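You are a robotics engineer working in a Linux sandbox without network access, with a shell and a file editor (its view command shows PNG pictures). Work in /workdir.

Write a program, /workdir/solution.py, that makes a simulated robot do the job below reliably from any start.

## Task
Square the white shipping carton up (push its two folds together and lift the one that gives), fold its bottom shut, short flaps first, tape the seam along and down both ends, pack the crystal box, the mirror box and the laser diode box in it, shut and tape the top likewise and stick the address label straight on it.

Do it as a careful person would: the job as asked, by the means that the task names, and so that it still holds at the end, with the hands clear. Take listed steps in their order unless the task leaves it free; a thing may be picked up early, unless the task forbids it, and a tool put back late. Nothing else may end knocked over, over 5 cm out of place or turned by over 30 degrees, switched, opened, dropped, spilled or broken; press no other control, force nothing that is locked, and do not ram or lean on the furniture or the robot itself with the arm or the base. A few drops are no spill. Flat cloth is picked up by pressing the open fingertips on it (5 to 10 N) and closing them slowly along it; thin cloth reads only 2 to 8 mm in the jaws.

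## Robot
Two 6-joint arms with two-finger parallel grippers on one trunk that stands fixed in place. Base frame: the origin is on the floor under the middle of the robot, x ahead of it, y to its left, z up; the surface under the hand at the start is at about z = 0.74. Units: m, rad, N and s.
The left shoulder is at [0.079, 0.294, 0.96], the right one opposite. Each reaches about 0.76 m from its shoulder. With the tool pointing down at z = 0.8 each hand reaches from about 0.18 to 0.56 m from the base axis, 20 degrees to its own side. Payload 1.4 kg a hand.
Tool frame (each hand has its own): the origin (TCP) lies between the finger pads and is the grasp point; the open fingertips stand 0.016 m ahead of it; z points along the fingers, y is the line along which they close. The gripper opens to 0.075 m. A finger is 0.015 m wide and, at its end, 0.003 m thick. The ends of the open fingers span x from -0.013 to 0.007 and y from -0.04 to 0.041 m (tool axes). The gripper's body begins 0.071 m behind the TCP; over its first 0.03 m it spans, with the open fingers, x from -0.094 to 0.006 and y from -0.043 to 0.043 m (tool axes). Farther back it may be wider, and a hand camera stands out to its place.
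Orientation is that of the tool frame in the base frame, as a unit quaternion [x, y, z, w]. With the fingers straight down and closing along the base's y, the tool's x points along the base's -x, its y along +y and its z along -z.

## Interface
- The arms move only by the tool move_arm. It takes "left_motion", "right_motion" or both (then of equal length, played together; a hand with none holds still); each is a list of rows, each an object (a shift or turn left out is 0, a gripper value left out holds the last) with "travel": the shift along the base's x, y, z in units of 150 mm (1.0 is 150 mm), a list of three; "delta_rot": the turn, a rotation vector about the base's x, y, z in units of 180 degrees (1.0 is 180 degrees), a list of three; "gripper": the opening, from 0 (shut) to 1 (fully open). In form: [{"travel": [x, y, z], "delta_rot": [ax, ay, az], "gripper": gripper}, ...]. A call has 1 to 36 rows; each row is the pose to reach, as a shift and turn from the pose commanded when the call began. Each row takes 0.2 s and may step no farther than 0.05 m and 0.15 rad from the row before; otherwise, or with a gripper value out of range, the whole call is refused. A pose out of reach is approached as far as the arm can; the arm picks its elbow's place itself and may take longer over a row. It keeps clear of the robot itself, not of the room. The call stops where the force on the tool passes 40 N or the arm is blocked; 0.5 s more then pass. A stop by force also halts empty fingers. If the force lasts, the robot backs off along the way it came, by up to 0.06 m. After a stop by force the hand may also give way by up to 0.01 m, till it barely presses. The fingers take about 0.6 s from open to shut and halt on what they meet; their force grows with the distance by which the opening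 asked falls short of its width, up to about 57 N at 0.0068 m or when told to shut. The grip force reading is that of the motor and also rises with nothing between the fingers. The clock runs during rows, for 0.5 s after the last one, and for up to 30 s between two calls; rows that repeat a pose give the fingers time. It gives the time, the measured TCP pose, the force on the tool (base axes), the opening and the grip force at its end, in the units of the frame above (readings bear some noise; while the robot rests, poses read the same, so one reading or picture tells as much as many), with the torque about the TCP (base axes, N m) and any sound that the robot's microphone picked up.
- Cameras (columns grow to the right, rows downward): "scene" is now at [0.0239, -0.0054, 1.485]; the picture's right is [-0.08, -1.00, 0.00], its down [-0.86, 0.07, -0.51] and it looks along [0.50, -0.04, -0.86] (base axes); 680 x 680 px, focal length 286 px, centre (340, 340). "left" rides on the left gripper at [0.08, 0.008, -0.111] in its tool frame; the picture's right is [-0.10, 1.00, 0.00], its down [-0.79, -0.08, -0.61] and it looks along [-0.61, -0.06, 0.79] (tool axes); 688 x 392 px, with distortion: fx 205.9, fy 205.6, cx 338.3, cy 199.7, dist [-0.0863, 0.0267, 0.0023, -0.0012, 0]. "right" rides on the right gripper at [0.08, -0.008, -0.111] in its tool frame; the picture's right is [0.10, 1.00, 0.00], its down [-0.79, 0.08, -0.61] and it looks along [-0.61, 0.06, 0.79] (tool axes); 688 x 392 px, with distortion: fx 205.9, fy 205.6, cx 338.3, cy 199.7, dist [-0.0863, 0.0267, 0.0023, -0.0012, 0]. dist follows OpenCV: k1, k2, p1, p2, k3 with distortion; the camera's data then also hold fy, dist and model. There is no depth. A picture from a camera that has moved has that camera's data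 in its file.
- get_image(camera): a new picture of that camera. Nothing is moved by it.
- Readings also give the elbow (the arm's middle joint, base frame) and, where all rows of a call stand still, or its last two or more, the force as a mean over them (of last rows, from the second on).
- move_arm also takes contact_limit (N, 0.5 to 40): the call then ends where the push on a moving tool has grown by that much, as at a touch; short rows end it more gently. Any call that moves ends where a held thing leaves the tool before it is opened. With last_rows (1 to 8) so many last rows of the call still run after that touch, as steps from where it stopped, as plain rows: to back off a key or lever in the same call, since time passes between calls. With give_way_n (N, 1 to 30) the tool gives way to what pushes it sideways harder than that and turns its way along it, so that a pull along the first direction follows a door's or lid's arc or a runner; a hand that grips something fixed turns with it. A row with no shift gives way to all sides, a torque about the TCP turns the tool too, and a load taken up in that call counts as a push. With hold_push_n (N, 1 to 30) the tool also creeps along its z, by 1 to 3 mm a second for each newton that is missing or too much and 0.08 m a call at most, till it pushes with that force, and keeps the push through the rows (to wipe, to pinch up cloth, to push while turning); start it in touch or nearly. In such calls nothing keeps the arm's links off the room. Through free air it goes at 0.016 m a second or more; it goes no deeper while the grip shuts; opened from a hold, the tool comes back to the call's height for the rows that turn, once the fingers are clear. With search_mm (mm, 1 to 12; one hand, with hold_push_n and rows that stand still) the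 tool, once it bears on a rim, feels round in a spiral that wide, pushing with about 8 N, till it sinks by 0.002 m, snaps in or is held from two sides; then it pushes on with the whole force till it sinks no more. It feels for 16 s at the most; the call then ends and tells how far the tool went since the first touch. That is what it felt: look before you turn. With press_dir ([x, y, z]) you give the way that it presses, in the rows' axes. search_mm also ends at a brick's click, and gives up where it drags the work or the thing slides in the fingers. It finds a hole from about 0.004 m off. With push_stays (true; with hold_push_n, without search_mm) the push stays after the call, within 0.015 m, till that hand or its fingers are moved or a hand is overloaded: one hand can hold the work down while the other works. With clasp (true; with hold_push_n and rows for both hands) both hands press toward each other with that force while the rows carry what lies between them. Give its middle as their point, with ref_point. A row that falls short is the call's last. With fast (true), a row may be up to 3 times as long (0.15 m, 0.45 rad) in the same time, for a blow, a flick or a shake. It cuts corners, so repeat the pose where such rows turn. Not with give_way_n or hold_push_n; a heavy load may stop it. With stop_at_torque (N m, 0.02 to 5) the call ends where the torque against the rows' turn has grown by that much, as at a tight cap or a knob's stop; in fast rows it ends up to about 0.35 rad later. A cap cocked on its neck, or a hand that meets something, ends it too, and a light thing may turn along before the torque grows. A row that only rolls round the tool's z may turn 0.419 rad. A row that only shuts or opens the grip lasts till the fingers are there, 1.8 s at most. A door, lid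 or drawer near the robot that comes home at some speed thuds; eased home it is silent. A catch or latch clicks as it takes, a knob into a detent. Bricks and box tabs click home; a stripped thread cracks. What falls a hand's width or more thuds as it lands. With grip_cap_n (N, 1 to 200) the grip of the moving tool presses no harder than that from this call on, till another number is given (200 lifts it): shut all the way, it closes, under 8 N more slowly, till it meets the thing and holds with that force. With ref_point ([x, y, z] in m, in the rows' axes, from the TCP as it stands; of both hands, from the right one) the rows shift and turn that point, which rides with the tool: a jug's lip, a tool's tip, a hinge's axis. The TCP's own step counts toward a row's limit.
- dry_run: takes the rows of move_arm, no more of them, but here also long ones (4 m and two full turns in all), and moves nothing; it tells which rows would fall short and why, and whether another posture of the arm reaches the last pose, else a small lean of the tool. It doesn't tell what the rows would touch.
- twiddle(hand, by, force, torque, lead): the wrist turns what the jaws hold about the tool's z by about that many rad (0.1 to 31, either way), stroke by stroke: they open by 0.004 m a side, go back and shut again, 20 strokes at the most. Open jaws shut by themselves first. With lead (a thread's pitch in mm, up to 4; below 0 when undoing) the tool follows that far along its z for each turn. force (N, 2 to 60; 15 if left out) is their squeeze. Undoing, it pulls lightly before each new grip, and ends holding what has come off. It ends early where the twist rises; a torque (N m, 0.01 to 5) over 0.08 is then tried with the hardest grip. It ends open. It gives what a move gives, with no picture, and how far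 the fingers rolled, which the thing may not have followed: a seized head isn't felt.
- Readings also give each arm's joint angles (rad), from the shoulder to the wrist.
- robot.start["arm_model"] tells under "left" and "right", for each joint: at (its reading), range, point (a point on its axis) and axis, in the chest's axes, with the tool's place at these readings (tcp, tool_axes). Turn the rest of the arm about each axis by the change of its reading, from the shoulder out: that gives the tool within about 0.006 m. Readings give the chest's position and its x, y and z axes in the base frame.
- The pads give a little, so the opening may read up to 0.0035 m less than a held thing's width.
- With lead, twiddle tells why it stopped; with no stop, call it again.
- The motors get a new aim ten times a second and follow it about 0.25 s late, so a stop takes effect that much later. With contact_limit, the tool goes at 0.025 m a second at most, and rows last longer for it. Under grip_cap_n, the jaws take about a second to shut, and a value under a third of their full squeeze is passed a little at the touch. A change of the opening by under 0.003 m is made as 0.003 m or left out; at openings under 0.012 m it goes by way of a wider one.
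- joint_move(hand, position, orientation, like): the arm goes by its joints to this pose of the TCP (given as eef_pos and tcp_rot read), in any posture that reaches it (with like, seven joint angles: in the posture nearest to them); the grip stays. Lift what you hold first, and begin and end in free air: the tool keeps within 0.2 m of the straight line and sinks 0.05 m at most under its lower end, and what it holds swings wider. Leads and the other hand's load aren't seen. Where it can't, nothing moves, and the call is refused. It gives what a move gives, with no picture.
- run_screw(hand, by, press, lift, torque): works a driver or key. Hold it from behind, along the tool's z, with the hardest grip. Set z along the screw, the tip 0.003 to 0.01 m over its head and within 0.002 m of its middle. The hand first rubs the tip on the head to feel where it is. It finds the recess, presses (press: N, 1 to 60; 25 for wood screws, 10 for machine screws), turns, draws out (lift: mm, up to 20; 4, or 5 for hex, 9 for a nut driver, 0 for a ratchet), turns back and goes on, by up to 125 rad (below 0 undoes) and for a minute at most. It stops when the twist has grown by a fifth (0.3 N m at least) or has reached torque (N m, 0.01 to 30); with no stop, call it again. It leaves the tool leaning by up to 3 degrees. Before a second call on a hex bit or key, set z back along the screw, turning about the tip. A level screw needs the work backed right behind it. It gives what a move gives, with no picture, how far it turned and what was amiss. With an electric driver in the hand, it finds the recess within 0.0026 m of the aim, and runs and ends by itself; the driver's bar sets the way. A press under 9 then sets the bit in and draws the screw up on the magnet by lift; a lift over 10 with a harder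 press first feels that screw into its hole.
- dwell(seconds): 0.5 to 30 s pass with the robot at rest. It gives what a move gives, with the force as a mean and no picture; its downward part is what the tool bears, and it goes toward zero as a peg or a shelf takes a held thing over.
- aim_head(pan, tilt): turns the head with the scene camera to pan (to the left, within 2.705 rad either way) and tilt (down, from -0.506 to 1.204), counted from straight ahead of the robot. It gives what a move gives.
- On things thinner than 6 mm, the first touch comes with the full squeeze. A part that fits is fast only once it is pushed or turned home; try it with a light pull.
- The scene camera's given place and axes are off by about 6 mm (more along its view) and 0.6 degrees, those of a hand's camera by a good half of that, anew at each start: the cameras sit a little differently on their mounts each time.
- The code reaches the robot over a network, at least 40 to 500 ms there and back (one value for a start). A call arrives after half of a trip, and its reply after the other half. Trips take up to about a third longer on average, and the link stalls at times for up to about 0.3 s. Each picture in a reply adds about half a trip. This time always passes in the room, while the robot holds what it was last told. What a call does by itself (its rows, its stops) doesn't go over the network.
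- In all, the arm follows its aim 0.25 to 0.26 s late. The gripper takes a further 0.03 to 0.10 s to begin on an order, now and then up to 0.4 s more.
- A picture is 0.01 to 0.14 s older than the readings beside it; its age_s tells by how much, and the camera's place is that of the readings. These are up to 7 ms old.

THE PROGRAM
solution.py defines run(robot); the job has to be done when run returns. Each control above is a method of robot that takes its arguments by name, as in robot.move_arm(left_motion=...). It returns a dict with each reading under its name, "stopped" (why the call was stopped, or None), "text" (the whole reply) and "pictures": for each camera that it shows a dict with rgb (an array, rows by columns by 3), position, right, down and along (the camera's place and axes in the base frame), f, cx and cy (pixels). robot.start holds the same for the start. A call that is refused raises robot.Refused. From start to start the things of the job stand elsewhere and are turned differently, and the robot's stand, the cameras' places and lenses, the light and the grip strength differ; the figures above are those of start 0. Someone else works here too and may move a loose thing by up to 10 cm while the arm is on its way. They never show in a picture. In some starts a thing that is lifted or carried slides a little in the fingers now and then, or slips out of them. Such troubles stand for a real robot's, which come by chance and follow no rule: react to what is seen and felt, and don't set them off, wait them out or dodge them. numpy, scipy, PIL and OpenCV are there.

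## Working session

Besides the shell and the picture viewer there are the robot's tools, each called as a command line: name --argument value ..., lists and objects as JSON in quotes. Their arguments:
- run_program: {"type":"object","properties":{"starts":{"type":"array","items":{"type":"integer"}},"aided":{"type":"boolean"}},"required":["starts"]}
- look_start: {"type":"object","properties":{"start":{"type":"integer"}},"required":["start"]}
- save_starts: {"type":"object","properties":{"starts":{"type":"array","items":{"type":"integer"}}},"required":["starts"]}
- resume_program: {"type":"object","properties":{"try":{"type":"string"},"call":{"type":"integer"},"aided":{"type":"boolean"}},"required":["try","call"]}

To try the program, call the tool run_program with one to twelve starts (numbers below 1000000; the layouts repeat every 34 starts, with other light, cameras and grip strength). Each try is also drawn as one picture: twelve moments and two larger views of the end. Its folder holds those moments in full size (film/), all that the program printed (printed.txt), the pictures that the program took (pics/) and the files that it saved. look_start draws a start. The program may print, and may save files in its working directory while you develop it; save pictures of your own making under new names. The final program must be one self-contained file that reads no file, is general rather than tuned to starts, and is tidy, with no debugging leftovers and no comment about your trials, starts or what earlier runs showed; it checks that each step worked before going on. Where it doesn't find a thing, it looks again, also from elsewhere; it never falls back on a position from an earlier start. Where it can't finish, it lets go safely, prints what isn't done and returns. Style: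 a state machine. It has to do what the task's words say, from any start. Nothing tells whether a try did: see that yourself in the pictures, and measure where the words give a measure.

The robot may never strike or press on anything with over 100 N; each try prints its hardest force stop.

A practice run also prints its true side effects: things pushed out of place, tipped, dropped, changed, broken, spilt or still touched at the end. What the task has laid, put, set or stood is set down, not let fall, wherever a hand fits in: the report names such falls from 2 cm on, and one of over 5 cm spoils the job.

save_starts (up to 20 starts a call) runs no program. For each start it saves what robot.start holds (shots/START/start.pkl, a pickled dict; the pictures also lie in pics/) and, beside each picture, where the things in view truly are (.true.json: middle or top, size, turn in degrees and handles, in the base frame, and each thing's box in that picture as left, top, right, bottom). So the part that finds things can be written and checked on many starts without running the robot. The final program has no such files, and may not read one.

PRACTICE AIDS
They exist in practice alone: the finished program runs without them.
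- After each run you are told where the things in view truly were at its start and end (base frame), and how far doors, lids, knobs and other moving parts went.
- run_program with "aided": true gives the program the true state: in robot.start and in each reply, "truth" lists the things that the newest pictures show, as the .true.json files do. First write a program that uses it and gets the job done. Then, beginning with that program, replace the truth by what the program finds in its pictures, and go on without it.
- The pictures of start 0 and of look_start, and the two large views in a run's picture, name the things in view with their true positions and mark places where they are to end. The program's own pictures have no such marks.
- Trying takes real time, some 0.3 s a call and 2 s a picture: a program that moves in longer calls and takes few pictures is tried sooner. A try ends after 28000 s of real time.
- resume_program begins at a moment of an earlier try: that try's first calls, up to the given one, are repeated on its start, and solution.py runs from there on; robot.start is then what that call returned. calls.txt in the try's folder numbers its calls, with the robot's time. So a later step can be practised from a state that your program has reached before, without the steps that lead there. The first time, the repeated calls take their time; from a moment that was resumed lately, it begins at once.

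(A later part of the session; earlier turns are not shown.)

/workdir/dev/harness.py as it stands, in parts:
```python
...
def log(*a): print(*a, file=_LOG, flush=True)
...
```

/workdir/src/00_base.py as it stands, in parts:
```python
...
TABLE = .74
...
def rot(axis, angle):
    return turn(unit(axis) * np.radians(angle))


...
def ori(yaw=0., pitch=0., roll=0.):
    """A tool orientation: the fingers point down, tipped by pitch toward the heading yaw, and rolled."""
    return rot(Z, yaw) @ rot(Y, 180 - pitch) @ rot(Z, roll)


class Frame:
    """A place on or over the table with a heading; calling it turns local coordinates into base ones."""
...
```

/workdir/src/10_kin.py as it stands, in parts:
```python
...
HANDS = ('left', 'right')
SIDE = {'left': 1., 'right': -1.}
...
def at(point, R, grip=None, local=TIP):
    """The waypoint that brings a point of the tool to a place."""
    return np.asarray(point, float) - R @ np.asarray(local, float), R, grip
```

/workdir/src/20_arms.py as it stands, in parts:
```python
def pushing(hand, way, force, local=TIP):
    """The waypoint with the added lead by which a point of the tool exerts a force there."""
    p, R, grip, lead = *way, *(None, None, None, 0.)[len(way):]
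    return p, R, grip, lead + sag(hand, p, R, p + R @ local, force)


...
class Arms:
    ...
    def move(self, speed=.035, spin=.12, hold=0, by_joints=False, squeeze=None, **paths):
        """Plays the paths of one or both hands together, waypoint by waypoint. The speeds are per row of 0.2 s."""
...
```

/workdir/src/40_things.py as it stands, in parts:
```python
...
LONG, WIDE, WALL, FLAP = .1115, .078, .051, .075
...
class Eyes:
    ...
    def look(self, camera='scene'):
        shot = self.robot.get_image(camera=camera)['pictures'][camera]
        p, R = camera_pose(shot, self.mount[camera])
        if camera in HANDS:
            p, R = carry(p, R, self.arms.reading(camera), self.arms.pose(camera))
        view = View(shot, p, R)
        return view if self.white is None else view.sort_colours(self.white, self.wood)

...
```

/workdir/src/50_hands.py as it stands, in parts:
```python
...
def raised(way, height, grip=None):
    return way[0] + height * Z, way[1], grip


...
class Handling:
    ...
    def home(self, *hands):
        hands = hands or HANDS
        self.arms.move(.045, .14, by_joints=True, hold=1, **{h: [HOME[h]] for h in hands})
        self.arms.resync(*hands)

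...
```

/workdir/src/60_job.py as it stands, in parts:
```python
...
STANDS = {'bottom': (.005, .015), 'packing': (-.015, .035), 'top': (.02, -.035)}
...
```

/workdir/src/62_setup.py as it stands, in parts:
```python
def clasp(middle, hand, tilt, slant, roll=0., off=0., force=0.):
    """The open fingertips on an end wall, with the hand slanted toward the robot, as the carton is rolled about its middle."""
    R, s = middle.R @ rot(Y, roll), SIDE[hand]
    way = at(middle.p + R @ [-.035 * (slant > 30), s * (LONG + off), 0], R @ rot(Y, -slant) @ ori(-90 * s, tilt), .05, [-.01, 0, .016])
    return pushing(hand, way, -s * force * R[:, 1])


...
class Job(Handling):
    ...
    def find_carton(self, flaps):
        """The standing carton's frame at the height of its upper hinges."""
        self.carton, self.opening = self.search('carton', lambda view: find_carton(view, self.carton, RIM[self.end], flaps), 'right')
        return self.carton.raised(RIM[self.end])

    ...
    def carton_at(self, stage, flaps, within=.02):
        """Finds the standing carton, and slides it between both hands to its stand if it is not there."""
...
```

```bash
cd /workdir; cat src/64_tape.py; echo ------; cat dev/e4.py dev/flip.py; echo -----; cat dev/harness.py
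```

```text
    # ------------------------------------------------------------ taping

    def hold_down(self, rim, z=.004, grip=.04, lean=0., force=(0, 0, -9)):
        """The left fingertips on both sides of the seam."""
        return pushing('left', over(rim, 'left', (0, HOLD_Y, z), 48, grip, lean), rim.R @ force)

    def brace(self, rim, off=0., force=(0, 0, 0)):
        """The left hand astride the carton's left edge: one fingertip on the top, the other behind the end wall."""
        middle = np.array([0, LONG - .03 * cos(36) + off, .004 - .03 * sin(36) + off])
        return pushing('left', at(rim(middle), rim.R @ ori(-90, 36, -90), .06, [-.003, 0, .016]), rim.R @ force)

    def take_brace(self, rim):
        self.arms.move(by_joints=True, left=[self.brace(rim, .045)])
        self.arms.move(.012, left=[self.brace(rim, .005), self.brace(rim, 0, (0, -1, -8))])

    def shut_flaps(self, rim):
        """Presses both long flaps down; then the left hand spreads its fingers over the seam and holds them alone."""
        arms = self.arms

        def tip(hand, angle, off=0.):
            return on_long_flap(rim, hand, angle, HOLD_Y - .065 * (hand == 'right'), off)

        arms.move(by_joints=True, **{h: [raised(tip(h, 25, .015), .04, 0.)] for h in HANDS})
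        arms.move(.02, **{h: [tip(h, 25, .015)] for h in HANDS})
        self.bend(**{h: [pushing(h, tip(h, a), rim.R @ flap_force(-s * X, a) * share)
                         for a, share in ((35, .2), (50, .5), (65, .8), (80, 1), (90, 1.4))] for h, s in SIDE.items()})
        arms.move(.01, hold=2, left=[self.hold_down(rim, .007, lean=10, force=(0, 0, -6)), self.hold_down(rim)])
        arms.shift(.02, right=[rim.R @ [0, -.01, .03], rim.R @ [0, -.14, .08]])
        self.home('right')

    def roller(self, rim, point, lean, force=(0, 0, 0)):
        """The waypoint that has the gun's roller at a point of the carton, its handle leaning back along the seam."""
        p, R = self.held
        R_tool = rim.R @ rot(X, lean) @ np.column_stack([-Z, -Y, -X]) @ R.T
        way = at(rim(point), R_tool, None, p + R @ ROLLER)
        return pushing('right', self.bearing_gun(way), rim.R @ force, p + R @ ROLLER)

    def bearing_gun(self, way):
        return pushing('right', way, GUN_WEIGHT * Z, self.held[0] + self.held[1] @ GUN_MIDDLE)

    def sight_gun(self):
        self.held = refit_held([self.eyes.look(), self.eyes.look('right')], GUN, self.arms.pose('right'), self.held)
        log('    held', self.held and (np.round(self.held[0] * 1e3), np.round(np.degrees(rotvec(self.held[1] @ np.diag([1, -1, -1]))), 1)))
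        if self.held is None:
            raise Failed('the tape gun is not in the hand')

    def roll(self, rim, inward, points, lean):
        """Feels for a face with the roller, presses it on, and rolls it through the points, steering out what it misses them by.

        Gives the waypoint at which the roller is off the face again.
        """
        arms, shift, depth = self.arms, np.zeros(3), -.012
        steps = [(points[0], force) for force in (0, 0, 1.5, 2, 3.5, ROLLING_FORCE)] + [(point, ROLLING_FORCE) for point in points[1:]]
        for point, force in steps:
            point = np.array(point) + depth * inward
            against = {'left': [self.brace(rim, 0, (0, -1 - force, -8))]} if inward[1] else {}
            arms.move(.008, .05, right=[self.roller(rim, point + shift, lean, force * inward)], **against)
            miss = rim.local(arms.point('right', self.held[0] + self.held[1] @ ROLLER)) - point
            if force:
                depth += miss @ inward
                miss -= miss @ inward * inward
            shift = np.clip(shift - (.6 if force else 1) * miss, -.03, .03)
            log('    roll', np.round(point * 1e3), force, np.round(miss * 1e3), np.round(depth * 1e3), np.round(shift * 1e3), arms.heard)
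            if np.linalg.norm(miss) > .035 or depth > .03:
                raise Failed('the roller has left its track')
        return self.roller(rim, point + shift - .02 * inward, lean)

    def tape(self):
        """Lays a strip from past the seam's middle to its right end and down that wall, and draws it off."""
        arms, rim = self.arms, self.find_carton('shut' if self.strips else 'loose')
        if self.strips:
            self.take_brace(rim)
        else:
            self.shut_flaps(rim)
        place = self.take_gun(True)
        via = [self.bearing_gun(way) for way in (raised(place, .03), raised(place, .15), (self.spot(.05, -.345, .29), ori(self.spot.yaw + 40, 40)))]
        rim = self.find_carton('shut')
        arms.move(.015, right=via[:1])
        self.way_back['right'] = via[::-1] + [place]
        arms.move(.03, .11, hold=1, right=via[1:] + [self.roller(rim, (0, -.16, .05), 18), self.roller(rim, (0, -.04, .05), 10)])
        self.sight_gun()
        wall, top = -LONG - ROLLER_RADIUS, .004 + ROLLER_RADIUS
        off = self.roll(rim, -Z, [(0, y, top) for y in (.016, 0, -.017, -.034, -.051, -.068, -.085, -.099)], 8)
        if not self.strips:
            arms.shift(.02, left=[.02 * Z, rim.R @ [0, .04, .06]])
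            self.take_brace(rim)
        arms.move(.012, .05, right=[off, self.roller(rim, (0, wall - .012, top + .01), 14), self.roller(rim, (0, wall - .014, -.01), 18)])
        self.sight_gun()
        off = self.roll(rim, Y, [(0, wall, z) for z in (-.012, -.026, -.04, -.054, -.062)], 18)
        arms.move(.012, .05, right=[off], left=[self.brace(rim, 0, (0, 0, -10))])
        arms.move(.02, .08, right=[self.roller(rim, (0, -.2, .04), 18)])
        self.eyes.look()
        self.put_back('right')
        arms.move(.02, left=[self.brace(rim, .005), self.brace(rim, .045)])
        arms.move(by_joints=True, right=[(rim(-.01, -.2, .03), rim.R @ ori(75, 30), OPEN)], left=[HOME['left']])
        self.eyes.look('right')
        self.home()
        self.strips += 1
        return self.turn_carton if self.strips == 1 else self.tip_over if self.end == 'bottom' else self.return_gun

    def turn_carton(self):
        """Turns the carton end for end, in two strokes, with a hand at each of two opposite corners."""
        arms, rim = self.arms, self.find_carton('shut')
        done = rim.yaw - self.spot.yaw
        if done > 172:
            self.carton = Frame(*rim.p[:2], rim.yaw - 180)
            return self.tape
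        outward, end = (X, 110) if done < 70 else (-Y, 180)
        stages = [Frame(*(rim.p + t * (self.stand(self.end).p - rim.p))[:2], rim.yaw + t * (end - done), rim.p[2]) for t in np.linspace(0, 1, 12)]
        arms.move(by_joints=True, **{h: [raised(peg(rim, h, s * outward, .016), .08, 0.)] for h, s in SIDE.items()})
        arms.move(.02, **{h: [peg(rim, h, s * outward, .016)] for h, s in SIDE.items()})
        arms.move(.012, .08, hold=1, **{h: [peg(stage, h, s * outward, -.002) for stage in stages] for h, s in SIDE.items()})
        arms.move(.015, **{h: [peg(stages[-1], h, s * outward, .014), raised(peg(stages[-1], h, s * outward, .014), .08)] for h, s in SIDE.items()})
        self.home()
        self.carton = Frame(*stages[-1].pose)
        return self.turn_carton

    def tip_over(self):
        """Lifts the carton between both hands and lays it on its far wall, with the open end toward the robot."""
        arms, start = self.arms, self.carton_at('bottom', 'shut', .03).raised(-WALL + .002)
        end = Frame(*self.spot(.005, STANDS['packing'][1] - .015)[:2], self.spot.yaw)

        def carried(roll, height, off=0., force=5.):
            middle = Frame(*(start.pose + roll / 90 * (end.pose - start.pose)), TABLE + height)
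            return {h: [clasp(middle, h, 52, 65, roll, off, force)] for h in HANDS}

        def joined(*steps):
            return {h: [step[h][0] for step in steps] for h in HANDS}

        arms.move(by_joints=True, **carried(15, .17, .05, 0))
        arms.move(.015, **carried(0, .126, .006, 0))
        arms.move(.006, hold=1, **carried(0, .126))
        arms.move(.012, .06, **joined(carried(0, .142), carried(30, .168), carried(60, .152), carried(90, .095)))
        arms.move(.005, hold=1, **carried(90, .076))
        arms.move(.012, **joined(carried(90, .078, .01, 0), carried(80, .1, .03, 0), carried(55, .2, .05, 0)))
        self.home()
        self.end, self.strips = 'top', 0
        return self.stand_up

    # ------------------------------------------------------------ packing

    def pack(self):
        """Sets the next box down on the carton's floor."""
        name = next((n for n in PACKING if n in self.boxes), None)
        if name is None:
            return self.fold_short_flaps
        arms, (along, halfway, (x, y, pitch, slant)), (_, width, height) = self.arms, PACKING[name], BOXES[name][1]
        self.carton_at('packing', 'up', .012)
        _, grasp = self.take_box(name, pitch, along, [(self.carton, standing_parts(RIM['top'], 'up')[0].corners)])
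        arms.move(.025, left=[raised(grasp, .06)])
        self.find_carton('up')
        over_it, way_in = in_carton(self.carton, .01, .02, .22, 25, 15), in_carton(self.carton, *halfway[:2], .1, *halfway[2:])
        down = in_carton(self.carton, x, y, FLOOR + height - BOX_DEPTH + width / 2 * sin(slant), pitch, slant)
        arms.move(.03, by_joints=True, left=[in_carton(self.carton, -.04, .19, .215, 25, 15), over_it])
        self.check_hold('left', name, width)
        arms.move(.012, .06, left=[way_in])
        arms.track(4., 0, .008, .05, left=[way_in, raised(down, .035), raised(down, .01)])
        arms.move(.005, hold=1, left=[pushing('left', down, -1.5 * Z)])
        if arms.pose('left')[0][2] - down[0][2] > .014:
            arms.move(.012, .06, left=[raised(down, .035), way_in, over_it])
            raise Failed(f'the {name} does not go down to the floor')
        self.way_back['left'], arms.carrying = None, False
        arms.move(.005, hold=3, squeeze=200, left=[(*down[:2], width + .01)])
        arms.move(.012, .06, left=[raised(down, .035), way_in, over_it])
        self.eyes.look('left')
        self.home('left')
        del self.boxes[name]
        return self.pack

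    def return_gun(self):
        return None
------
def run(robot):
    b=Bot(robot)
    b.move(left=[(b.cmd['left'][0]+[0,.03,.03],),(b.cmd['left'][0]+[0,.05,.1],)],right=[(b.cmd['right'][0]+[0,0,.03],),(b.cmd['right'][0]+[0,0,.1],)])
    b.look('scene'); tr(b); t=b.truth['carton']; C=np.array(t['centre']); C[2]=.815; M=rot(Z,t['yaw']+90)
    OUT={'left':1,'right':-1}
    def poses(C,a,sq,off=np.array([0,0,.025]),th0=68):
        o={}
        for h,s in SIDE.items():
            R=clasp_R(M,s,th0-a,52,OUT[h]); p=C+M@(rot([0,1,0],a)@off+[0,s*(.112-sq),0])
            o[h]=(p-R[:,2]*.016,R,.05)
        return o
    def play(L,**k): b.move(**{h:[x[h] for x in L] for h in HANDS},**k); tr(b)
    play([poses(C+.06*Z,0,-.04),poses(C,0,-.03)]); b.look('scene')
    play([poses(C,0,.022)],v=.008); b.look('scene')
    low=lambda a:.075*np.cos(np.radians(a))+.127*np.sin(np.radians(a))
    cen=lambda a,lift:np.array([C[0],C[1],.74+low(a)+lift])
    play([poses(cen(a,.015),a,.022) for a in (0,15,30,45)],v=.015,w=.07); b.look('scene')
    play([poses(cen(a,.015),a,.022) for a in (60,75,90)],v=.015,w=.07); b.look('scene')
    play([poses(cen(90,-.002),90,.022)],v=.006)
    play([poses(cen(90,-.002),90,-.04)],v=.01); b.look('scene')
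def clasp_R(M, s, th, beta=60, out=1):
    """s=+1 left hand. th: 0 = hand above the axis, 90 = hand on the near side"""
    d = M @ [np.sin(np.radians(th)), 0, -np.cos(np.radians(th))]; inn = -s * M[:, 1]
    cb, sb = np.cos(np.radians(beta)), np.sin(np.radians(beta))
    return frame(cb * d + sb * inn, out * (sb * d - cb * inn))
-----


# ======== development harness (not in the final program)
import pickle as _pk, base64 as _b64, traceback as _tb, sys as _sys
_LOG = open('log.txt', 'w'); _MEM = []; _T = {}; _J = [None]; _N = [0]
def log(*a): print(*a, file=_LOG, flush=True)
def _trs():
    T = {k.replace('white shipping ', ''): v for k, v in _T.items()}; o = ''
    if 'carton' in T: t = T['carton']; o += f"C{t['centre']} y{t['yaw']:.0f} t{t['tilt']}"
    A = {k.split()[1][:2] + k.split()[2][0]: t['now'] for k, t in T.items() if 'now' in t}
    if 'carton right wall' in T and 'carton' in T and abs(T['carton right wall']['centre'][2] - t['centre'][2]) > .001: o += f" rz{T['carton right wall']['centre'][2]}"
    if 'baw' in A: o += f" w{180 - A['baw']:.0f}"
    for k in sorted(A, key=lambda k: k[::-1]):
        if k[2] != 'w' and abs(A[k]) > 2.5: o += f' {k}={A[k]:.0f}'
    return o
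def _trc():
    t = _T.get('white shipping carton')
    if not t: return ''
    c = np.array(t['centre']); yaw = t['yaw'] + 90
    if t['tilt'] > 45: c = c + rot(Z, yaw) @ [.0765, 0, 0]
    return f"T({c[0]:.3f},{c[1]:.3f},{yaw:.1f})"
def _ff(f): return 'None' if f is None else f'({f.p[0]:.3f},{f.p[1]:.3f},{f.yaw:.1f})'
class _Rob:
    def __init__(s, r): s.r = r; s.start = r.start; s.Refused = r.Refused; s.t = r.start['time_s']
    def __getattr__(s, k):
        f = getattr(s.r, k)
        def g(**kw):
            o = f(**kw); _N[0] += 1; s.t = o.get('time_s', s.t)
            if o.get('truth'): _T.update({t['name']: t for t in o['truth']})
            if k == 'get_image' and KEEP: _PICS.append(dict(t=s.t, cam=kw['camera'], pic=o['pictures'][kw['camera']], truth=dict(_T), who=_who(), read={k: v for k, v in _J[0].arms.last.items() if k.startswith(('left_', 'right_'))}))
            return o
        return g
_PICS = []
def _who():
    f = _sys._getframe(2); L = []
    while f:
        if isinstance(f.f_locals.get('self'), Handling) and f.f_code.co_name not in ('run', 'w'): L.append(f'{f.f_code.co_name}:{f.f_lineno}')
        f = f.f_back
    return '<'.join(L[:2])
_mv = Arms.move
def _move(s, *a, **k):
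    try: _mv(s, *a, **k)
    finally:
        o = f'  {_N[0]} [{s.robot.t:.0f}] {_who()}'
        for h in HANDS:
            if h in k:
                p, R = s.pose(h); g = s.goal[h]
                o += f" {h[0]} e{np.round((p - g[0]) * 1e3).astype(int).tolist()} a{np.degrees(np.linalg.norm(rotvec(R @ g[1].T))):.0f} F{np.round(s.push(h)).astype(int).tolist()} g{s.gap(h) * 1e3:.0f} m{np.degrees(s.margin(h, [g])):.0f}"
        if s.carrying:
            for n, t in _T.items():
                for h in HANDS:
                    if _J[0].way_back[h] and ('gun' in n) == (h == 'right') and 'carton' not in n and 'label' not in n:
                        p, R = s.pose(h); c = R.T @ (np.array(t['centre']) - p)
                        if np.linalg.norm(c) < (.15 if h == 'right' else .04): o += f" H{np.round(c * 1e3).astype(int).tolist()} gf{s.last[h + '_grip_force']:.0f}"
        log(o.replace(', ', ','), s.heard, s.last['stopped'] or '', '|', _trs())
Arms.move = _move
def _spy(name):
    f = globals()[name]
    def w(*a, **k):
        o = f(*a, **k); log('  ?', name, *[x for x in a if isinstance(x, (str, int, float))], _ff(o) if o is None or isinstance(o, Frame) else (_ff(o[0]), np.round(o[1], 1).tolist()), _trc()); return o
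    globals()[name] = w
for _n in [n for n in list(globals()) if n.startswith('find_') or n == 'refine']: _spy(_n)
def _wrap_state(name):
    f = getattr(Job, name)
    def w(self):
        _MEM.append(dict(call=_N[0], state=name, job={k: (('F', *v.pose) if isinstance(v, Frame) else {n: ('F', *b.pose) for n, b in v.items()} if k == 'boxes' else v) for k, v in vars(self).items() if k not in ('robot', 'arms', 'eyes', 'survey')},
                         arms={k: v for k, v in vars(self.arms).items() if k not in ('robot', 'last')}, eyes={k: v for k, v in vars(self.eyes).items() if k not in ('robot', 'arms')}))
        _MEM[-1] = _pk.loads(_pk.dumps(_MEM[-1])); _pk.dump(_MEM, open('memo.pkl', 'wb'))
        log(f'== {name} {self.end} call {_N[0]} t {self.robot.t:.0f} |', _trs())
        if STOP and name == STOP[0] and self.end == STOP[1] and self.strips >= STOP[2] and len(_MEM) > 1: return None
        try: return f(self)
        except Exception as e: log('!!', name, repr(e)); raise
    w.__name__ = name; setattr(Job, name, w)
for _n in STATES: _wrap_state(_n)
def run(robot):
    j = _J[0] = Job(_Rob(robot))
    if RESUME:
        m = _pk.loads(_b64.b64decode(RESUME)); _N[0] = m['call']; un = lambda v: Frame(*v[1:]) if isinstance(v, tuple) and isinstance(v[0], str) else {n: un(b) for n, b in v.items()} if isinstance(v, dict) else v
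        vars(j).update({k: un(v) for k, v in m['job'].items()}); vars(j.arms).update(m['arms']); vars(j.eyes).update(m['eyes']); j.survey = getattr(j, m['state'])
    try: j.run()
    except Exception: log(_tb.format_exc()); print(_tb.format_exc()[-600:])
    log('END', _trs(), {h: np.round(np.r_[np.degrees(e[:6]), e[6:] * 1e3], 1).tolist() for h, e in j.arms.error.items()})
    if KEEP: _pk.dump(_PICS, open('pics.pkl', 'wb'))
```

```bash
cd /workdir; ALL=1 dev/lg.sh '084*' tip_over 30; ls runs/084_start20 runs/084_start20/film; cat dev/build.py dev/lg.sh; grep -n "def move" -A28 dev/core.py | head -70
```

```text
== tip_over bottom call 289 t 582 | 
 ? find_carton 0.175 shut ('(.415,-.101,-2.9)',90.3) T(.416,-.102,177.0)
 291 :1382 l e[1,1,1] F[1,-1,-1] g50 r e[0,-1,-1] F[0,0,0] g50 m0 | C[.492,-.106,.866] y87 t90 w90 bab=90 leb=90 rib=90 frb=90
 292 :1383 l e[-2,2,0] F[3,-3,-1] g50 m7 r e[2,-1,0] F[-1,-1,0] g50 m3 | C[.492,-.106,.866] y87 t90 w90 bab=90 leb=90 rib=90 frb=90
 293 :1384 l e[-4,-4,4] F[2,-7,-1] g50 m8 r e[-3,3,2] F[2,6,-1] g50 m3 | C[.493,-.105,.866] y86 t90 w90 bab=90 leb=90 rib=90 frb=90
 294 :1385 l e[1,-38,60] a15 F[0,-2,-8] g49 r e[14,31,64] a14 F[-3,6,-14] g49 m4 | C[.505,-.09,.866] y88 t90 w90 bab=90 leb=90 rib=90 frb=90 bat=-4
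 295 :1386 l e[7,-38,77] a17 F[0,-4,-12] g49 r e[20,31,81] a17 F[-3,9,-18] g49 m7 | C[.511,-.09,.866] y88 t90 w90 bab=90 leb=90 rib=90 frb=90 bat=-9
 296 :1387 l e[0,1,-1] F[0,0,0] g50 r e[0,0,-1] F[0,0,1] g50 m8 | C[.5,-.091,.866] y88 t90 w90 bab=90 leb=90 rib=90 frb=90
== stand_up top call 297 t 610 | C[.5,-.091,.866] y88 t90 w90 bab=90 leb=90 rib=90 frb=90
 ? find_tube True ('(.468,-.097,-1.8)',94.0) T(.424,-.088,178.0)
 299 :1139 r e[1,-1,0] F[-2,0,1] g60 | C[.5,-.091,.866] y88 t90 w90 bab=90 leb=90 rib=90 frb=90
 300 :1140 r e[-2,-1,0] F[4,1,-2] g60 | C[.506,-.091,.866] y88 t90 w90 bab=90 leb=90 rib=90 frb=90
 301 :1141 r e[-1,-1,-3] F[0,0,0] g0 | C[.538,-.089,.866] y87 t90 w90 bab=90 leb=90 rib=90 frb=90
 302 :1142 r e[-1,0,0] F[0,0,0] g0 | C[.538,-.089,.866] y87 t90 w90 bab=90 leb=90 rib=90 frb=90
 303 :1143 r e[-1,0,3] F[1,0,-1] g0 | C[.544,-.089,.866] y87 t90 w90 bab=90 leb=90 rib=90 frb=90
 304 :1144 r e[6,7,29] F[3,1,-9] g0 | C[.569,-.09,.866] y82 t90 w90 bab=90 leb=90 rib=90 frb=90 frt=6
 305 :1145 r e[19,9,36] a7 F[2,1,-9] g40 | C[.565,-.089,.866] y82 t90 w90 bab=90 leb=90 rib=90 frb=90
 306 :1146 r e[2,1,-2] F[-1,0,1] g40 | C[.559,-.091,.866] y83 t90 w90 bab=90 leb=90 rib=90 frb=90
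== pack top call 307 t 637 | C[.559,-.091,.866] y83 t90 w90 bab=90 leb=90 rib=90 frb=90
 ? find_carton 0.103 up ('(.484,-.082,-7.3)',90.2) T(.483,-.082,173.0)
 309 :1066 l e[-2,2,1] F[0,-1,-1] g50 r e[1,-2,1] F[0,1,-1] g50 | C[.559,-.091,.866] y83 t90 w90 bab=90 leb=90 rib=90 frb=90
 310 :1067 l e[0,-1,4] F[0,-1,-1] g50 r e[1,-1,3] F[0,1,-1] g50 | C[.559,-.091,.866] y83 t90 w90 bab=90 leb=90 rib=90 frb=90
 311 :1068 l e[5,-4,6] F[0,-4,-1] g50 r e[3,2,4] F[0,5,-2] g50 | C[.482,-.071,.875] y88 t93 rz0.871 w90 bab=90 leb=90 rib=90 frb=90
 312 :1069 l e[-1,1,-3] F[0,1,1] g50 r e[-1,0,-3] F[0,-1,1] g50 m18 | C[.483,-.071,.866] y89 t90 w90 bab=90 leb=90 rib=90 frb=90
 ? find_carton 0.103 up ('(.407,-.068,-1.4)',90.8) T(.407,-.070,179.0)
 315 :1066 l e[1,1,2] F[0,-1,-1] g50 r e[1,-1,1] F[0,1,-1] g50 | C[.483,-.071,.866] y89 t90 w90 bab=90 leb=90 rib=90 frb=90
 316 :1067 l e[0,0,2] F[1,-1,-1] g50 r e[1,-1,2] F[0,1,-1] g50 | C[.483,-.071,.866] y89 t90 w90 bab=90 leb=90 rib=90 frb=90
 317 :1068 l e[4,-2,5] F[0,-5,-2] g50 r e[2,4,4] F[0,4,-1] g50 | C[.475,-.069,.869] y89 t91 rz0.868 w90 bab=90 leb=90 rib=90 frb=90
 318 :1069 l e[-2,-1,-3] F[-1,1,2] g50 r e[-2,1,-3] F[0,-1,2] g50 m18 | C[.474,-.069,.866] y89 t90 w90 bab=90 leb=90 rib=90 frb=90
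 ? find_carton 0.103 up ('(.398,-.067,-1.3)',90.7) T(.398,-.068,179.0)
runs/084_start20:
calls.txt
film
film.png
log.txt
memo.pkl
pics
pics.pkl
printed.txt
solution.py

runs/084_start20/film:
00_328s.png
01_386s.png
02_434s.png
03_519s.png
04_578s.png
05_637s.png
06_673s.png
07_725s.png
08_751s.png
09_806s.png
10_829s.png
11_886s.png
"""build.py [final] [stop=state,end,strips] [keep] [resume=RUN:state[:nth]]"""
import sys,glob,re,pickle,base64,py_compile
src=''.join(open(f).read() for f in sorted(glob.glob('/workdir/src/*.py'))); A=dict((a.split('=')+[''])[:2] for a in sys.argv[1:])
if 'final' not in A:
    states=sorted(set(re.findall(r'(?:return|else|state =) self\.(\w+)(?![\w(\[.])',src))&set(re.findall(r'def (\w+)\(self\):',src))|{'survey'}); res=None
    stop=(A['stop'].split(',')+['bottom',0][len(A['stop'].split(','))-1:]) if 'stop' in A else None
    if stop: stop[2]=int(stop[2])
    if 'resume' in A:
        r=A['resume'].split(':'); d=glob.glob(f'/workdir/runs/{r[0]}')[0]; M=[m for m in pickle.load(open(d+'/memo.pkl','rb')) if m['state']==r[1]]; m=M[int(r[2]) if len(r)>2 else 0]; m['state']=A.get('as',m['state'])
        res=base64.b64encode(pickle.dumps(m)).decode(); print('resume',r[0],'call',m['call'])
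    src+=f'\nSTATES={states}\nSTOP={stop}\nKEEP={"keep" in A}\nRESUME={res!r}\n'+open('/workdir/dev/harness.py').read()
open('/workdir/solution.py','w').write(src); py_compile.compile('/workdir/solution.py',doraise=True)
#!/bin/bash
# lg.sh run from-state [nlines] [nth]   (consecutive lines of one caller are cut to the last; ALL=1 keeps them)
f=$(ls -d /workdir/runs/$1 | tail -1)/log.txt
n=$(grep -n "^== $2" $f | sed -n "${4:-1}p" | cut -d: -f1)
tail -n +${n:-1} $f | grep -v " home:" | awk -v all=$ALL '{k=($2 ~ /^\[/)?$3:NR; if(NR>1&&(k!=pk||all))print pl; pk=k; pl=$0} END{print pl}' | head -${3:-40} | sed -E 's/ +/ /g; s/, /,/g; s/([[,(-])0\./\1./g; s/ \[[0-9]+\] [a-z_]+:/ :/; s/<[a-z_]+:[0-9]+//; s/ a[0-4] / /g; s/ m[2-9][0-9]//g; s/ t0 / /' | cut -c1-170
52:    def move(s, left=None, right=None, v=.035, w=.12, hold=0, tag='', **kw):
53-        """each: list of (p, R, grip); None keeps the last value. Segments are played together."""
54-        paths = {h: p for h, p in (('left', left), ('right', right)) if p is not None}
55-        n = max(len(p) for p in paths.values())
56-        cur = {h: s.cmd[h] for h in paths}; rows = {h: [] for h in paths}
57-        for i in range(n):
58-            tg = {}; m = 1
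59-            for h, P in paths.items():
60-                wp = tuple(P[i]) if i < len(P) else (None,)
61-                p, R, g = (wp + (None, None))[:3]
62-                p = cur[h][0] if p is None else np.array(p, float); R = cur[h][1] if R is None else R
63-                rv = rotvec(R @ cur[h][1].T); tg[h] = (p, R, g, rv)
64-                m = max(m, int(np.ceil(max(np.linalg.norm(p - cur[h][0]) / v, np.linalg.norm(rv) / w) - 1e-6)))
65-            for h, (p, R, g, rv) in tg.items():
66-                for k in range(1, m + 1):
67-                    rows[h].append((cur[h][0] + (p - cur[h][0]) * k / m, Rot.from_rotvec(rv * k / m).as_matrix() @ cur[h][1], g))
68-                cur[h] = (p, R)
69-        for h in rows: rows[h] += [rows[h][-1]] * hold
70-        for h in rows:
71-            m = [margin(h, p, R) for p, R, g in rows[h]]
72-            if min(m) < 0: print('!! reach', tag, h, int(np.argmin(m)), len(m), np.round(rows[h][int(np.argmin(m))][0], 3), joints(h, *rows[h][int(np.argmin(m))][:2]))
73-        N = len(next(iter(rows.values())))
74-        for a in range(0, N, 36):
75-            args = {}
76-            for h in rows:
77-                p0, R0 = s.cmd[h]; out = []
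78-                for p, R, g in rows[h][a:a + 36]:
79-                    d = {'travel': ((p - p0) / .15).tolist(), 'delta_rot': (rotvec(R @ R0.T) / np.pi).tolist()}
80-                    if g is not None: d['gripper'] = float(np.clip(g / .075, 0, 1))
```

```bash
cd /workdir; cat > src/68_exp.py <<'EOF'

    def trial(self):
        arms = self.arms
        for name, x, z, tilt, flipped, force in (('A', -.035, 0, 52, 0, 5), ('B', 0, .015, 52, 0, 5), ('C', -.025, 0, 64, 0, 5), ('D', -.025, 0, 52, 1, 5)):
            start = self.find_carton('shut').raised(-WALL + .002)
            log('-- variant', name)

            def c(hand, up, off=0., force=0.):
                s = SIDE[hand]
                f = flipped and hand == 'right'
                way = at(start(x, s * (LONG + off), z + up), start.R @ rot(Y, -65) @ ori(-90 * s, tilt, -180 * f), .05, [.007 if f else -.01, 0, .016])
                return pushing(hand, way, -s * force * start.R[:, 1])
            arms.move(by_joints=True, **{h: [c(h, .04, .04)] for h in HANDS})
            arms.move(.015, **{h: [c(h, 0, .006)] for h in HANDS})
            for up in (0, .008, .016, .024, 0):
                arms.move(.006, hold=1, **{h: [c(h, up, 0, force)] for h in HANDS})
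            arms.move(.015, **{h: [c(h, 0, .01), c(h, .04, .04)] for h in HANDS})
            self.home()
        return None

    def dummy(self):
        return self.trial
EOF
python3 dev/build.py resume=083_start20:tip_over as=trial
```

```text
resume 083_start20 call 289
```

resume_program --try "083_start20" --call 289 --aided true

```text
start 20: the program ran to its end; ended at 680 s after 40 calls; force stops 0; side effects: none; picture: runs/085_start20/film.png
truly, at the start (base frame, m): white shipping carton middle [0.41, -0.111, 0.742], turned -88.0 degrees; crystal box middle [0.315, 0.209, 0.757], turned 171.0 degrees; white shipping carton inside top [0.365, -0.113, 0.818], turned -88.0 degrees; mirror box middle [0.371, 0.118, 0.757], turned -10.0 degrees; laser diode box middle [0.462, 0.199, 0.755], turned 42.0 degrees; address label middle [0.578, 0.125, 0.815], turned -105.0 degrees; white shipping carton front bottom flap middle [0.321, -0.114, 0.742], turned to 0.0 degrees (shut 90.0, open 0.0); white shipping carton left bottom flap middle [0.324, -0.079, 0.748], turned to 0.0 degrees (shut 90.0, open 0.0); white shipping carton back bottom flap middle [0.326, -0.264, 0.751], turned to 0.0 degrees (shut 90.0, open 0.0); white shipping carton left wall middle [0.409, -0.076, 0.748], turned to 2.0 degrees (shut 90.0, open 0.0); white shipping carton back wall middle [0.415, -0.261, 0.751], turned to 178.0 degrees (shut 90.0, open 0.0); white shipping carton left top flap middle [0.493, -0.073, 0.748], turned to 0.0 degrees (shut 90.0, open 0.0); white shipping carton front top flap middle [0.498, -0.108, 0.742], turned to 0.0 degrees (shut 90.0, open 0.0); white shipping carton back top flap middle [0.503, -0.258, 0.751], turned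 to 0.0 degrees (shut 90.0, open 0.0); label feeder middle [0.604, 0.119, 0.777], turned -105.0 degrees
truly, at the end (base frame, m): white shipping carton middle [0.499, -0.101, 0.866], turned 85.0 degrees; crystal box middle [0.315, 0.209, 0.757], turned 171.0 degrees; white shipping carton inside top [0.422, -0.094, 0.911], turned 85.0 degrees; mirror box middle [0.371, 0.118, 0.757], turned -10.0 degrees; laser diode box middle [0.462, 0.199, 0.755], turned 42.0 degrees; address label middle [0.578, 0.125, 0.815], turned -105.0 degrees; red tape gun middle [0.373, -0.553, 0.769], turned -112.0 degrees; white shipping carton left wall middle [0.412, -0.206, 0.866], turned to 90.3 degrees (shut 90.0, open 0.0); white shipping carton right wall middle [0.432, 0.017, 0.866], turned to 90.3 degrees (shut 90.0, open 0.0); white shipping carton left bottom flap middle [0.415, -0.168, 0.913], turned to 89.8 degrees (shut 90.0, open 0.0); white shipping carton right bottom flap middle [0.429, -0.021, 0.913], turned to 89.8 degrees (shut 90.0, open 0.0); white shipping carton left top flap middle [0.412, -0.205, 0.782], turned to 1.2 degrees (shut 90.0, open 0.0); white shipping carton right top flap middle [0.432, 0.017, 0.782], turned to 0.0 degrees (shut 90.0, open 0.0); white shipping carton back bottom flap middle [0.384, -0.092, 0.917], turned to 90.2 degrees (shut 90.0, open 0.0); white shipping carton back wall middle [0.346, -0.088, 0.866], turned to 89.7 degrees (shut 90.0, open 0.0)
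truly, parts that move: white shipping carton front bottom flap turns from 90 (shut) to 0 (open) degrees: 0 at the start, 0 to 90.1 on the way, 90 at the end; white shipping carton left bottom flap turns from 90 (shut) to 0 (open) degrees: 0 at the start, 0 to 90 on the way, 89.8 at the end; white shipping carton back bottom flap turns from 90 (shut) to 0 (open) degrees: 0 at the start, 0 to 90.3 on the way, 90.2 at the end; white shipping carton left wall turns from 90 (shut) to 0 (open) degrees: 2 at the start, 2 to 90.3 on the way, 90.3 at the end; white shipping carton back wall turns from 90 (shut) to 0 (open) degrees: 178 at the start, 89.7 to 178 on the way, 89.7 at the end; white shipping carton left top flap turns from 90 (shut) to 0 (open) degrees: 0 at the start, 0 to 1.2 on the way, 1.2 at the end; white shipping carton front top flap turns from 90 (shut) to 0 (open) degrees: 0 at the start, 0 to 0 on the way, 0 at the end; white shipping carton back top flap turns from 90 (shut) to 0 (open) degrees: 0 at the start, -0.2 to 0.3 on the way, -0.2 at the end
Done.
```

```bash
cd /workdir; ALL=1 dev/lg.sh '085*' trial 60 | sed 's/ w90 bab=90 leb=90 rib=90 frb=90//'
```

```text
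== trial bottom call 289 t 582 | 
 ? find_carton 0.175 shut ('(.415,-.101,-2.9)',90.3) T(.416,-.102,177.0)
-- variant A
 291 :1436 l e[1,1,1] F[1,-1,0] g50 m14 r e[1,-1,-1] F[-1,-1,1] g50 m8 | C[.492,-.106,.866] y87 t90
 292 :1437 l e[-1,2,0] F[2,-2,-1] g50 m7 r e[1,0,2] F[0,0,0] g50 m3 | C[.492,-.106,.866] y87 t90
 293 :1439 l e[-4,-4,5] F[2,-7,-1] g50 m8 r e[-4,3,1] F[3,7,-1] g50 m3 | C[.492,-.105,.866] y86 t90
 294 :1439 l e[-3,-4,2] F[1,-6,-1] g50 m10 r e[-5,3,-2] F[3,7,-1] g50 m3 | C[.491,-.106,.87] y86 t89 rz0.871
 295 :1439 l e[-3,-4,1] F[0,-5,0] g50 m13 r e[-6,3,-3] F[3,6,-1] g50 m3 | C[.491,-.106,.877] y86 t89
 296 :1439 l e[-3,-4,1] F[0,-5,0] g50 m16 r e[-7,3,-3] F[4,7,-1] g50 m4 | C[.49,-.107,.885] y85 t89
 297 :1439 l e[-3,-3,5] F[2,-7,-1] g50 m8 r e[-3,3,1] F[1,5,-1] g50 m3 | C[.493,-.104,.866] y87 t90
 298 :1440 l e[1,-1,0] F[-2,2,1] g50 m14 r e[-1,2,-3] F[-3,-2,2] g50 m8 | C[.493,-.104,.866] y87 t90
 ? find_carton 0.175 shut ('(.417,-.099,-3.4)',90.2) T(.417,-.100,177.0)
-- variant B
 301 :1436 l e[1,1,2] F[1,-1,-1] g50 r e[2,-1,0] F[-2,-1,1] g50 m15 | C[.493,-.104,.866] y87 t90
 302 :1437 l e[0,1,0] F[1,-1,-1] g50 m18 r e[0,0,2] F[1,1,-1] g50 m11 | C[.493,-.104,.866] y87 t90
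 303 :1439 l e[-4,-3,3] F[2,-7,-1] g50 m18 r e[-3,3,1] F[2,6,-1] g50 m10 | C[.494,-.103,.867] y86 t90
 304 :1439 l e[-4,-3,-1] F[1,-6,0] g50 r e[-5,4,-3] F[1,5,0] g50 m11 | C[.493,-.103,.869] y86 t89 rz0.87
 305 :1439 l e[-4,-2,-1] F[1,-6,0] g50 r e[-5,4,-5] F[1,5,0] g50 m11 | C[.492,-.103,.876] y86 t89 rz0.877
 306 :1439 l e[-4,-3,0] F[2,-6,-1] g50 r e[-5,4,-4] F[1,5,0] g50 m12 | C[.492,-.103,.885] y86 t89 rz0.886
 307 :1439 l e[-3,-3,4] F[2,-7,-1] g50 m18 r e[-3,3,1] F[2,5,-1] g50 m10 | C[.494,-.103,.867] y86 t90
 308 :1440 l e[0,-1,0] F[0,0,0] g50 r e[0,1,-2] F[-2,-1,1] g50 m15 | C[.495,-.103,.866] y86 t90
 ? find_carton 0.175 shut ('(.418,-.097,-4.0)',90.2) T(.419,-.098,176.0)
-- variant C
 311 :1436 l e[2,1,1] F[0,-1,0] g50 r e[0,0,-1] F[0,0,0] g50 m-15 | C[.495,-.103,.866] y86 t90
 312 :1437 l e[0,1,1] F[1,-1,0] g50 m7 r e[0,-1,2] F[1,1,-1] g50 m13 | C[.495,-.103,.866] y86 t90
 313 :1439 l e[-3,-2,4] F[1,-7,-1] g50 m7 r e[-4,4,1] F[2,5,-1] g50 m12 | C[.496,-.101,.866] y85 t90
 314 :1439 l e[-2,-1,2] F[0,-6,0] g50 m9 r e[-4,3,-2] F[1,5,0] g50 m12 | C[.496,-.102,.87] y85 t90 rz0.871
 315 :1439 l e[-2,-2,0] F[0,-5,0] g50 m11 r e[-5,3,-3] F[2,5,0] g50 m12 | C[.496,-.102,.878] y85 t89
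 316 :1439 l e[-2,-2,1] F[0,-6,0] g50 m14 r e[-5,3,-3] F[1,5,0] g50 m13 | C[.496,-.102,.886] y85 t90 rz0.887
 317 :1439 l e[-3,-2,4] F[1,-7,-1] g50 m7 r e[-4,3,1] F[2,6,-1] g50 m12 | C[.496,-.102,.867] y85 t90
 318 :1440 l e[1,-1,-2] F[-2,2,1] g50 r e[-1,2,-3] F[-2,-2,1] g50 m-15 | C[.497,-.102,.866] y85 t90
 ? find_carton 0.175 shut ('(.420,-.095,-4.7)',90.1) T(.421,-.095,175.0)
-- variant D
 321 :1436 l e[1,1,1] F[0,0,0] g50 m18 r e[1,-1,0] F[0,0,0] g50 m18 | C[.497,-.102,.866] y85 t90
 322 :1437 l e[-1,1,0] F[2,-2,-1] g50 m11 r e[2,-1,2] F[0,0,0] g50 | C[.497,-.102,.866] y85 t90
 323 :1439 l e[-4,-4,4] F[2,-6,-1] g50 m11 r e[-3,0,1] F[2,7,0] g50 | C[.498,-.102,.867] y85 t90
 324 :1439 l e[-4,-4,1] F[0,-5,0] g50 m14 r e[-3,0,-2] F[1,6,1] g50 | C[.498,-.102,.871] y85 t90 rz0.872
 325 :1439 l e[-3,-4,2] F[0,-5,0] g50 m16 r e[-2,0,-2] F[1,6,0] g50 | C[.499,-.102,.88] y85 t90
 326 :1439 l e[-3,-4,1] F[0,-4,0] g50 m19 r e[-3,0,-1] F[1,6,0] g50 | C[.499,-.102,.888] y85 t90
 327 :1439 l e[-4,-4,3] F[2,-6,-1] g50 m11 r e[-3,1,1] F[1,6,0] g50 | C[.498,-.102,.867] y85 t90
 328 :1440 l e[0,-1,-1] F[-1,1,1] g50 m18 r e[0,2,-2] F[-1,-2,1] g50 m18 | C[.499,-.101,.866] y85 t90
END C[.499,-.101,.866] y85 t90 {'left': [-.1,1.5,-.3,-.2,2.5,4.5,1.3,-8.4,6.9],'right': [-.2,-.8,1.2,.4,-.2,-1.1,8.2,.7,-2.1]}
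```

```bash
cd /workdir; cat > src/68_exp.py <<'EOF'

    def trial(self):
        arms, start = self.arms, self.carton_at('bottom', 'shut', .03).raised(-WALL + .002)
        end = Frame(*self.spot(.005, STANDS['packing'][1] - .015)[:2], self.spot.yaw)

        def carried(roll, height, off=0., force=5.):
            middle = Frame(*(start.pose + roll / 90 * (end.pose - start.pose)), TABLE + height)
            return {h: [clasp(middle, h, 52, 65, roll, off, force)] for h in HANDS}
        arms.move(by_joints=True, **carried(15, .17, .05, 0))
        arms.move(.015, **carried(0, .126, .006, 0))
        arms.move(.006, hold=1, **carried(0, .126))
        for a, h in ((0, .142), (10, .152), (20, .162), (30, .168), (45, .162), (60, .152), (75, .125), (90, .095)):
            arms.move(.012, .06, **carried(a, h))
        self.eyes.look()
        return None

    def dummy(self):
        return self.trial
EOF
python3 dev/build.py resume=083_start20:tip_over as=trial
```

```text
resume 083_start20 call 289
```

resume_program --try "083_start20" --call 289 --aided true

```text
start 20: the program ran to its end; ended at 607 s after 13 calls; force stops 0; side effects: pk carton back bottom is still touched; pk carton front bottom is still touched; picture: runs/086_start20/film.png
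truly, at the start (base frame, m): white shipping carton middle [0.41, -0.111, 0.742], turned -88.0 degrees; crystal box middle [0.315, 0.209, 0.757], turned 171.0 degrees; white shipping carton inside top [0.365, -0.113, 0.818], turned -88.0 degrees; mirror box middle [0.371, 0.118, 0.757], turned -10.0 degrees; laser diode box middle [0.462, 0.199, 0.755], turned 42.0 degrees; address label middle [0.578, 0.125, 0.815], turned -105.0 degrees; white shipping carton front bottom flap middle [0.321, -0.114, 0.742], turned to 0.0 degrees (shut 90.0, open 0.0); white shipping carton left bottom flap middle [0.324, -0.079, 0.748], turned to 0.0 degrees (shut 90.0, open 0.0); white shipping carton back bottom flap middle [0.326, -0.264, 0.751], turned to 0.0 degrees (shut 90.0, open 0.0); white shipping carton left wall middle [0.409, -0.076, 0.748], turned to 2.0 degrees (shut 90.0, open 0.0); white shipping carton back wall middle [0.415, -0.261, 0.751], turned to 178.0 degrees (shut 90.0, open 0.0); white shipping carton left top flap middle [0.493, -0.073, 0.748], turned to 0.0 degrees (shut 90.0, open 0.0); white shipping carton front top flap middle [0.498, -0.108, 0.742], turned to 0.0 degrees (shut 90.0, open 0.0); white shipping carton back top flap middle [0.503, -0.258, 0.751], turned to 0.0 degrees (shut 90.0, open 0.0); label feeder middle [0.604, 0.119, 0.777], turned -105.0 degrees
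truly, at the end (base frame, m): white shipping carton middle [0.505, -0.093, 0.866], turned 88.0 degrees; crystal box middle [0.315, 0.209, 0.757], turned 171.0 degrees; white shipping carton inside top [0.428, -0.09, 0.911], turned 88.0 degrees; mirror box middle [0.371, 0.118, 0.757], turned -10.0 degrees; laser diode box middle [0.462, 0.199, 0.755], turned 42.0 degrees; address label middle [0.578, 0.125, 0.815], turned -105.0 degrees; white shipping carton left bottom flap middle [0.425, -0.164, 0.913], turned to 89.9 degrees (shut 90.0, open 0.0); white shipping carton right bottom flap middle [0.431, -0.017, 0.913], turned to 89.9 degrees (shut 90.0, open 0.0); white shipping carton right wall middle [0.432, 0.021, 0.866], turned to 90.3 degrees (shut 90.0, open 0.0); white shipping carton left wall middle [0.424, -0.202, 0.866], turned to 90.3 degrees (shut 90.0, open 0.0); white shipping carton front bottom flap middle [0.467, -0.091, 0.917], turned to 90.1 degrees (shut 90.0, open 0.0); white shipping carton back bottom flap middle [0.39, -0.089, 0.917], turned to 90.3 degrees (shut 90.0, open 0.0); white shipping carton back wall middle [0.351, -0.088, 0.866], turned to 89.7 degrees (shut 90.0, open 0.0); white shipping carton right top flap middle [0.433, 0.021, 0.781], turned to 0.0 degrees (shut 90.0, open 0.0); white shipping carton left top flap middle [0.424, -0.201, 0.781], turned to 1.1 degrees (shut 90.0, open 0.0); white shipping carton back top flap middle [0.348, -0.088, 0.778], turned to -4.7 degrees (shut 90.0, open 0.0)
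truly, parts that move: white shipping carton front bottom flap turns from 90 (shut) to 0 (open) degrees: 0 at the start, 0 to 90.1 on the way, 90.1 at the end; white shipping carton left bottom flap turns from 90 (shut) to 0 (open) degrees: 0 at the start, 0 to 90 on the way, 89.9 at the end; white shipping carton back bottom flap turns from 90 (shut) to 0 (open) degrees: 0 at the start, 0 to 90.3 on the way, 90.3 at the end; white shipping carton left wall turns from 90 (shut) to 0 (open) degrees: 2 at the start, 2 to 90.3 on the way, 90.3 at the end; white shipping carton back wall turns from 90 (shut) to 0 (open) degrees: 178 at the start, 89.7 to 178 on the way, 89.7 at the end; white shipping carton left top flap turns from 90 (shut) to 0 (open) degrees: 0 at the start, 0 to 1.2 on the way, 1.1 at the end; white shipping carton front top flap turns from 90 (shut) to 0 (open) degrees: 0 at the start, 0 to 0 on the way, 0 at the end; white shipping carton back top flap turns from 90 (shut) to 0 (open) degrees: 0 at the start, -4.7 to 0.3 on the way, -4.7 at the end
Done.
```

```bash
cd /workdir; ALL=1 dev/lg.sh '086*' trial 60 | sed 's/ w90 bab=90 leb=90 rib=90 frb=90//'
```

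```text
== trial bottom call 289 t 582 | 
 ? find_carton 0.175 shut ('(.415,-.101,-2.9)',90.3) T(.416,-.102,177.0)
 291 :1432 l e[1,1,1] F[0,0,0] g50 r e[1,0,-1] F[-1,-1,1] g50 m0 | C[.492,-.106,.866] y87 t90
 292 :1433 l e[-2,2,0] F[3,-3,-1] g50 m7 r e[2,-1,2] F[-1,0,0] g50 m3 | C[.492,-.106,.866] y87 t90
 293 :1434 l e[-4,-4,5] F[2,-7,-2] g50 m8 r e[-3,3,1] F[2,6,-1] g50 m3 | C[.493,-.105,.866] y87 t90
 294 :1436 l e[-3,-4,2] F[0,-5,0] g50 m13 r e[-6,3,-3] F[3,7,-1] g50 m3 | C[.491,-.106,.878] y86 t90
 295 :1436 l e[-5,-4,0] F[1,-5,0] g50 r e[-3,4,1] F[2,6,-1] g50 m12 | C[.497,-.1,.866] y88 t90
 296 :1436 l e[-5,-4,0] F[0,-5,0] g50 r e[-2,3,1] F[1,5,0] g50 | C[.497,-.098,.866] y88 t90
 297 :1436 l e[-4,-7,2] F[-1,-3,1] g50 r e[0,4,7] F[2,6,-2] g50 | C[.499,-.096,.866] y89 t90
 298 :1436 l e[-5,-22,17] a7 F[0,-1,0] g50 r e[-4,16,9] a5 F[0,2,0] g50 | C[.498,-.094,.866] y88 t90
 299 :1436 l e[-3,-24,18] a8 F[0,0,0] g50 r e[-3,21,13] a7 F[0,0,0] g50 | C[.498,-.093,.866] y88 t90
 300 :1436 l e[0,-30,30] a10 F[0,-1,-3] g50 r e[8,29,32] a10 F[-1,1,-5] g50 m18 | C[.498,-.093,.866] y88 t90
 301 :1436 l e[3,-36,60] a15 F[0,-2,-9] g49 r e[13,31,64] a14 F[-3,6,-14] g49 m4 | C[.505,-.093,.866] y88 t90 bat=-5
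END C[.505,-.093,.866] y88 t90 bat=-5 {'left': [-.1,1.5,-.3,-.2,2.5,4.5,1.3,-8.4,6.9],'right': [-.2,-.8,1.2,.4,-.2,-1.1,8.2,.7,-2.1]}
```

```bash
cd /workdir; cat > src/68_exp.py <<'EOF'

    def trial(self):
        arms = self.arms
        for name, x, z, tilt, force, steps in (('A', -.035, 0, 52, 5, ((0, .016), (0, .028), (0, .04), (0, .016), (5, .02), (10, .026), (20, .036))),
                                               ('A2', -.035, 0, 52, 5, ((0, .016), (5, .02), (10, .026), (20, .036))),
                                               ('A3', -.03, -.01, 60, 9, ((0, .016), (5, .02), (10, .026), (20, .036))),
                                               ('B', 0, -.005, 52, 5, ((0, .016), (5, .02), (10, .026), (20, .036)))):
            start = self.find_carton('shut').raised(-WALL + .002)
            log('-- variant', name)

            def c(hand, roll, up, off=0., force=0.):
                s = SIDE[hand]
                R = start.R @ rot(Y, roll)
                way = at(start.p + up * Z + R @ [x, s * (LONG + off), z], R @ rot(Y, -65) @ ori(-90 * s, tilt), .05, [-.01, 0, .016])
                return pushing(hand, way, -s * force * start.R[:, 1])
            arms.move(by_joints=True, **{h: [c(h, 10, .04, .04)] for h in HANDS})
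            arms.move(.015, **{h: [c(h, 0, 0, .006)] for h in HANDS})
            for roll, up in ((0, 0), *steps, (0, .016), (0, 0)):
                arms.move(.006, .06, hold=1, **{h: [c(h, roll, up, 0, force)] for h in HANDS})
            arms.move(.015, **{h: [c(h, 0, 0, .01), c(h, 10, .04, .04)] for h in HANDS})
            self.home()
        return None

    def dummy(self):
        return self.trial
EOF
python3 dev/build.py resume=083_start20:tip_over as=trial
```

```text
resume 083_start20 call 289
```

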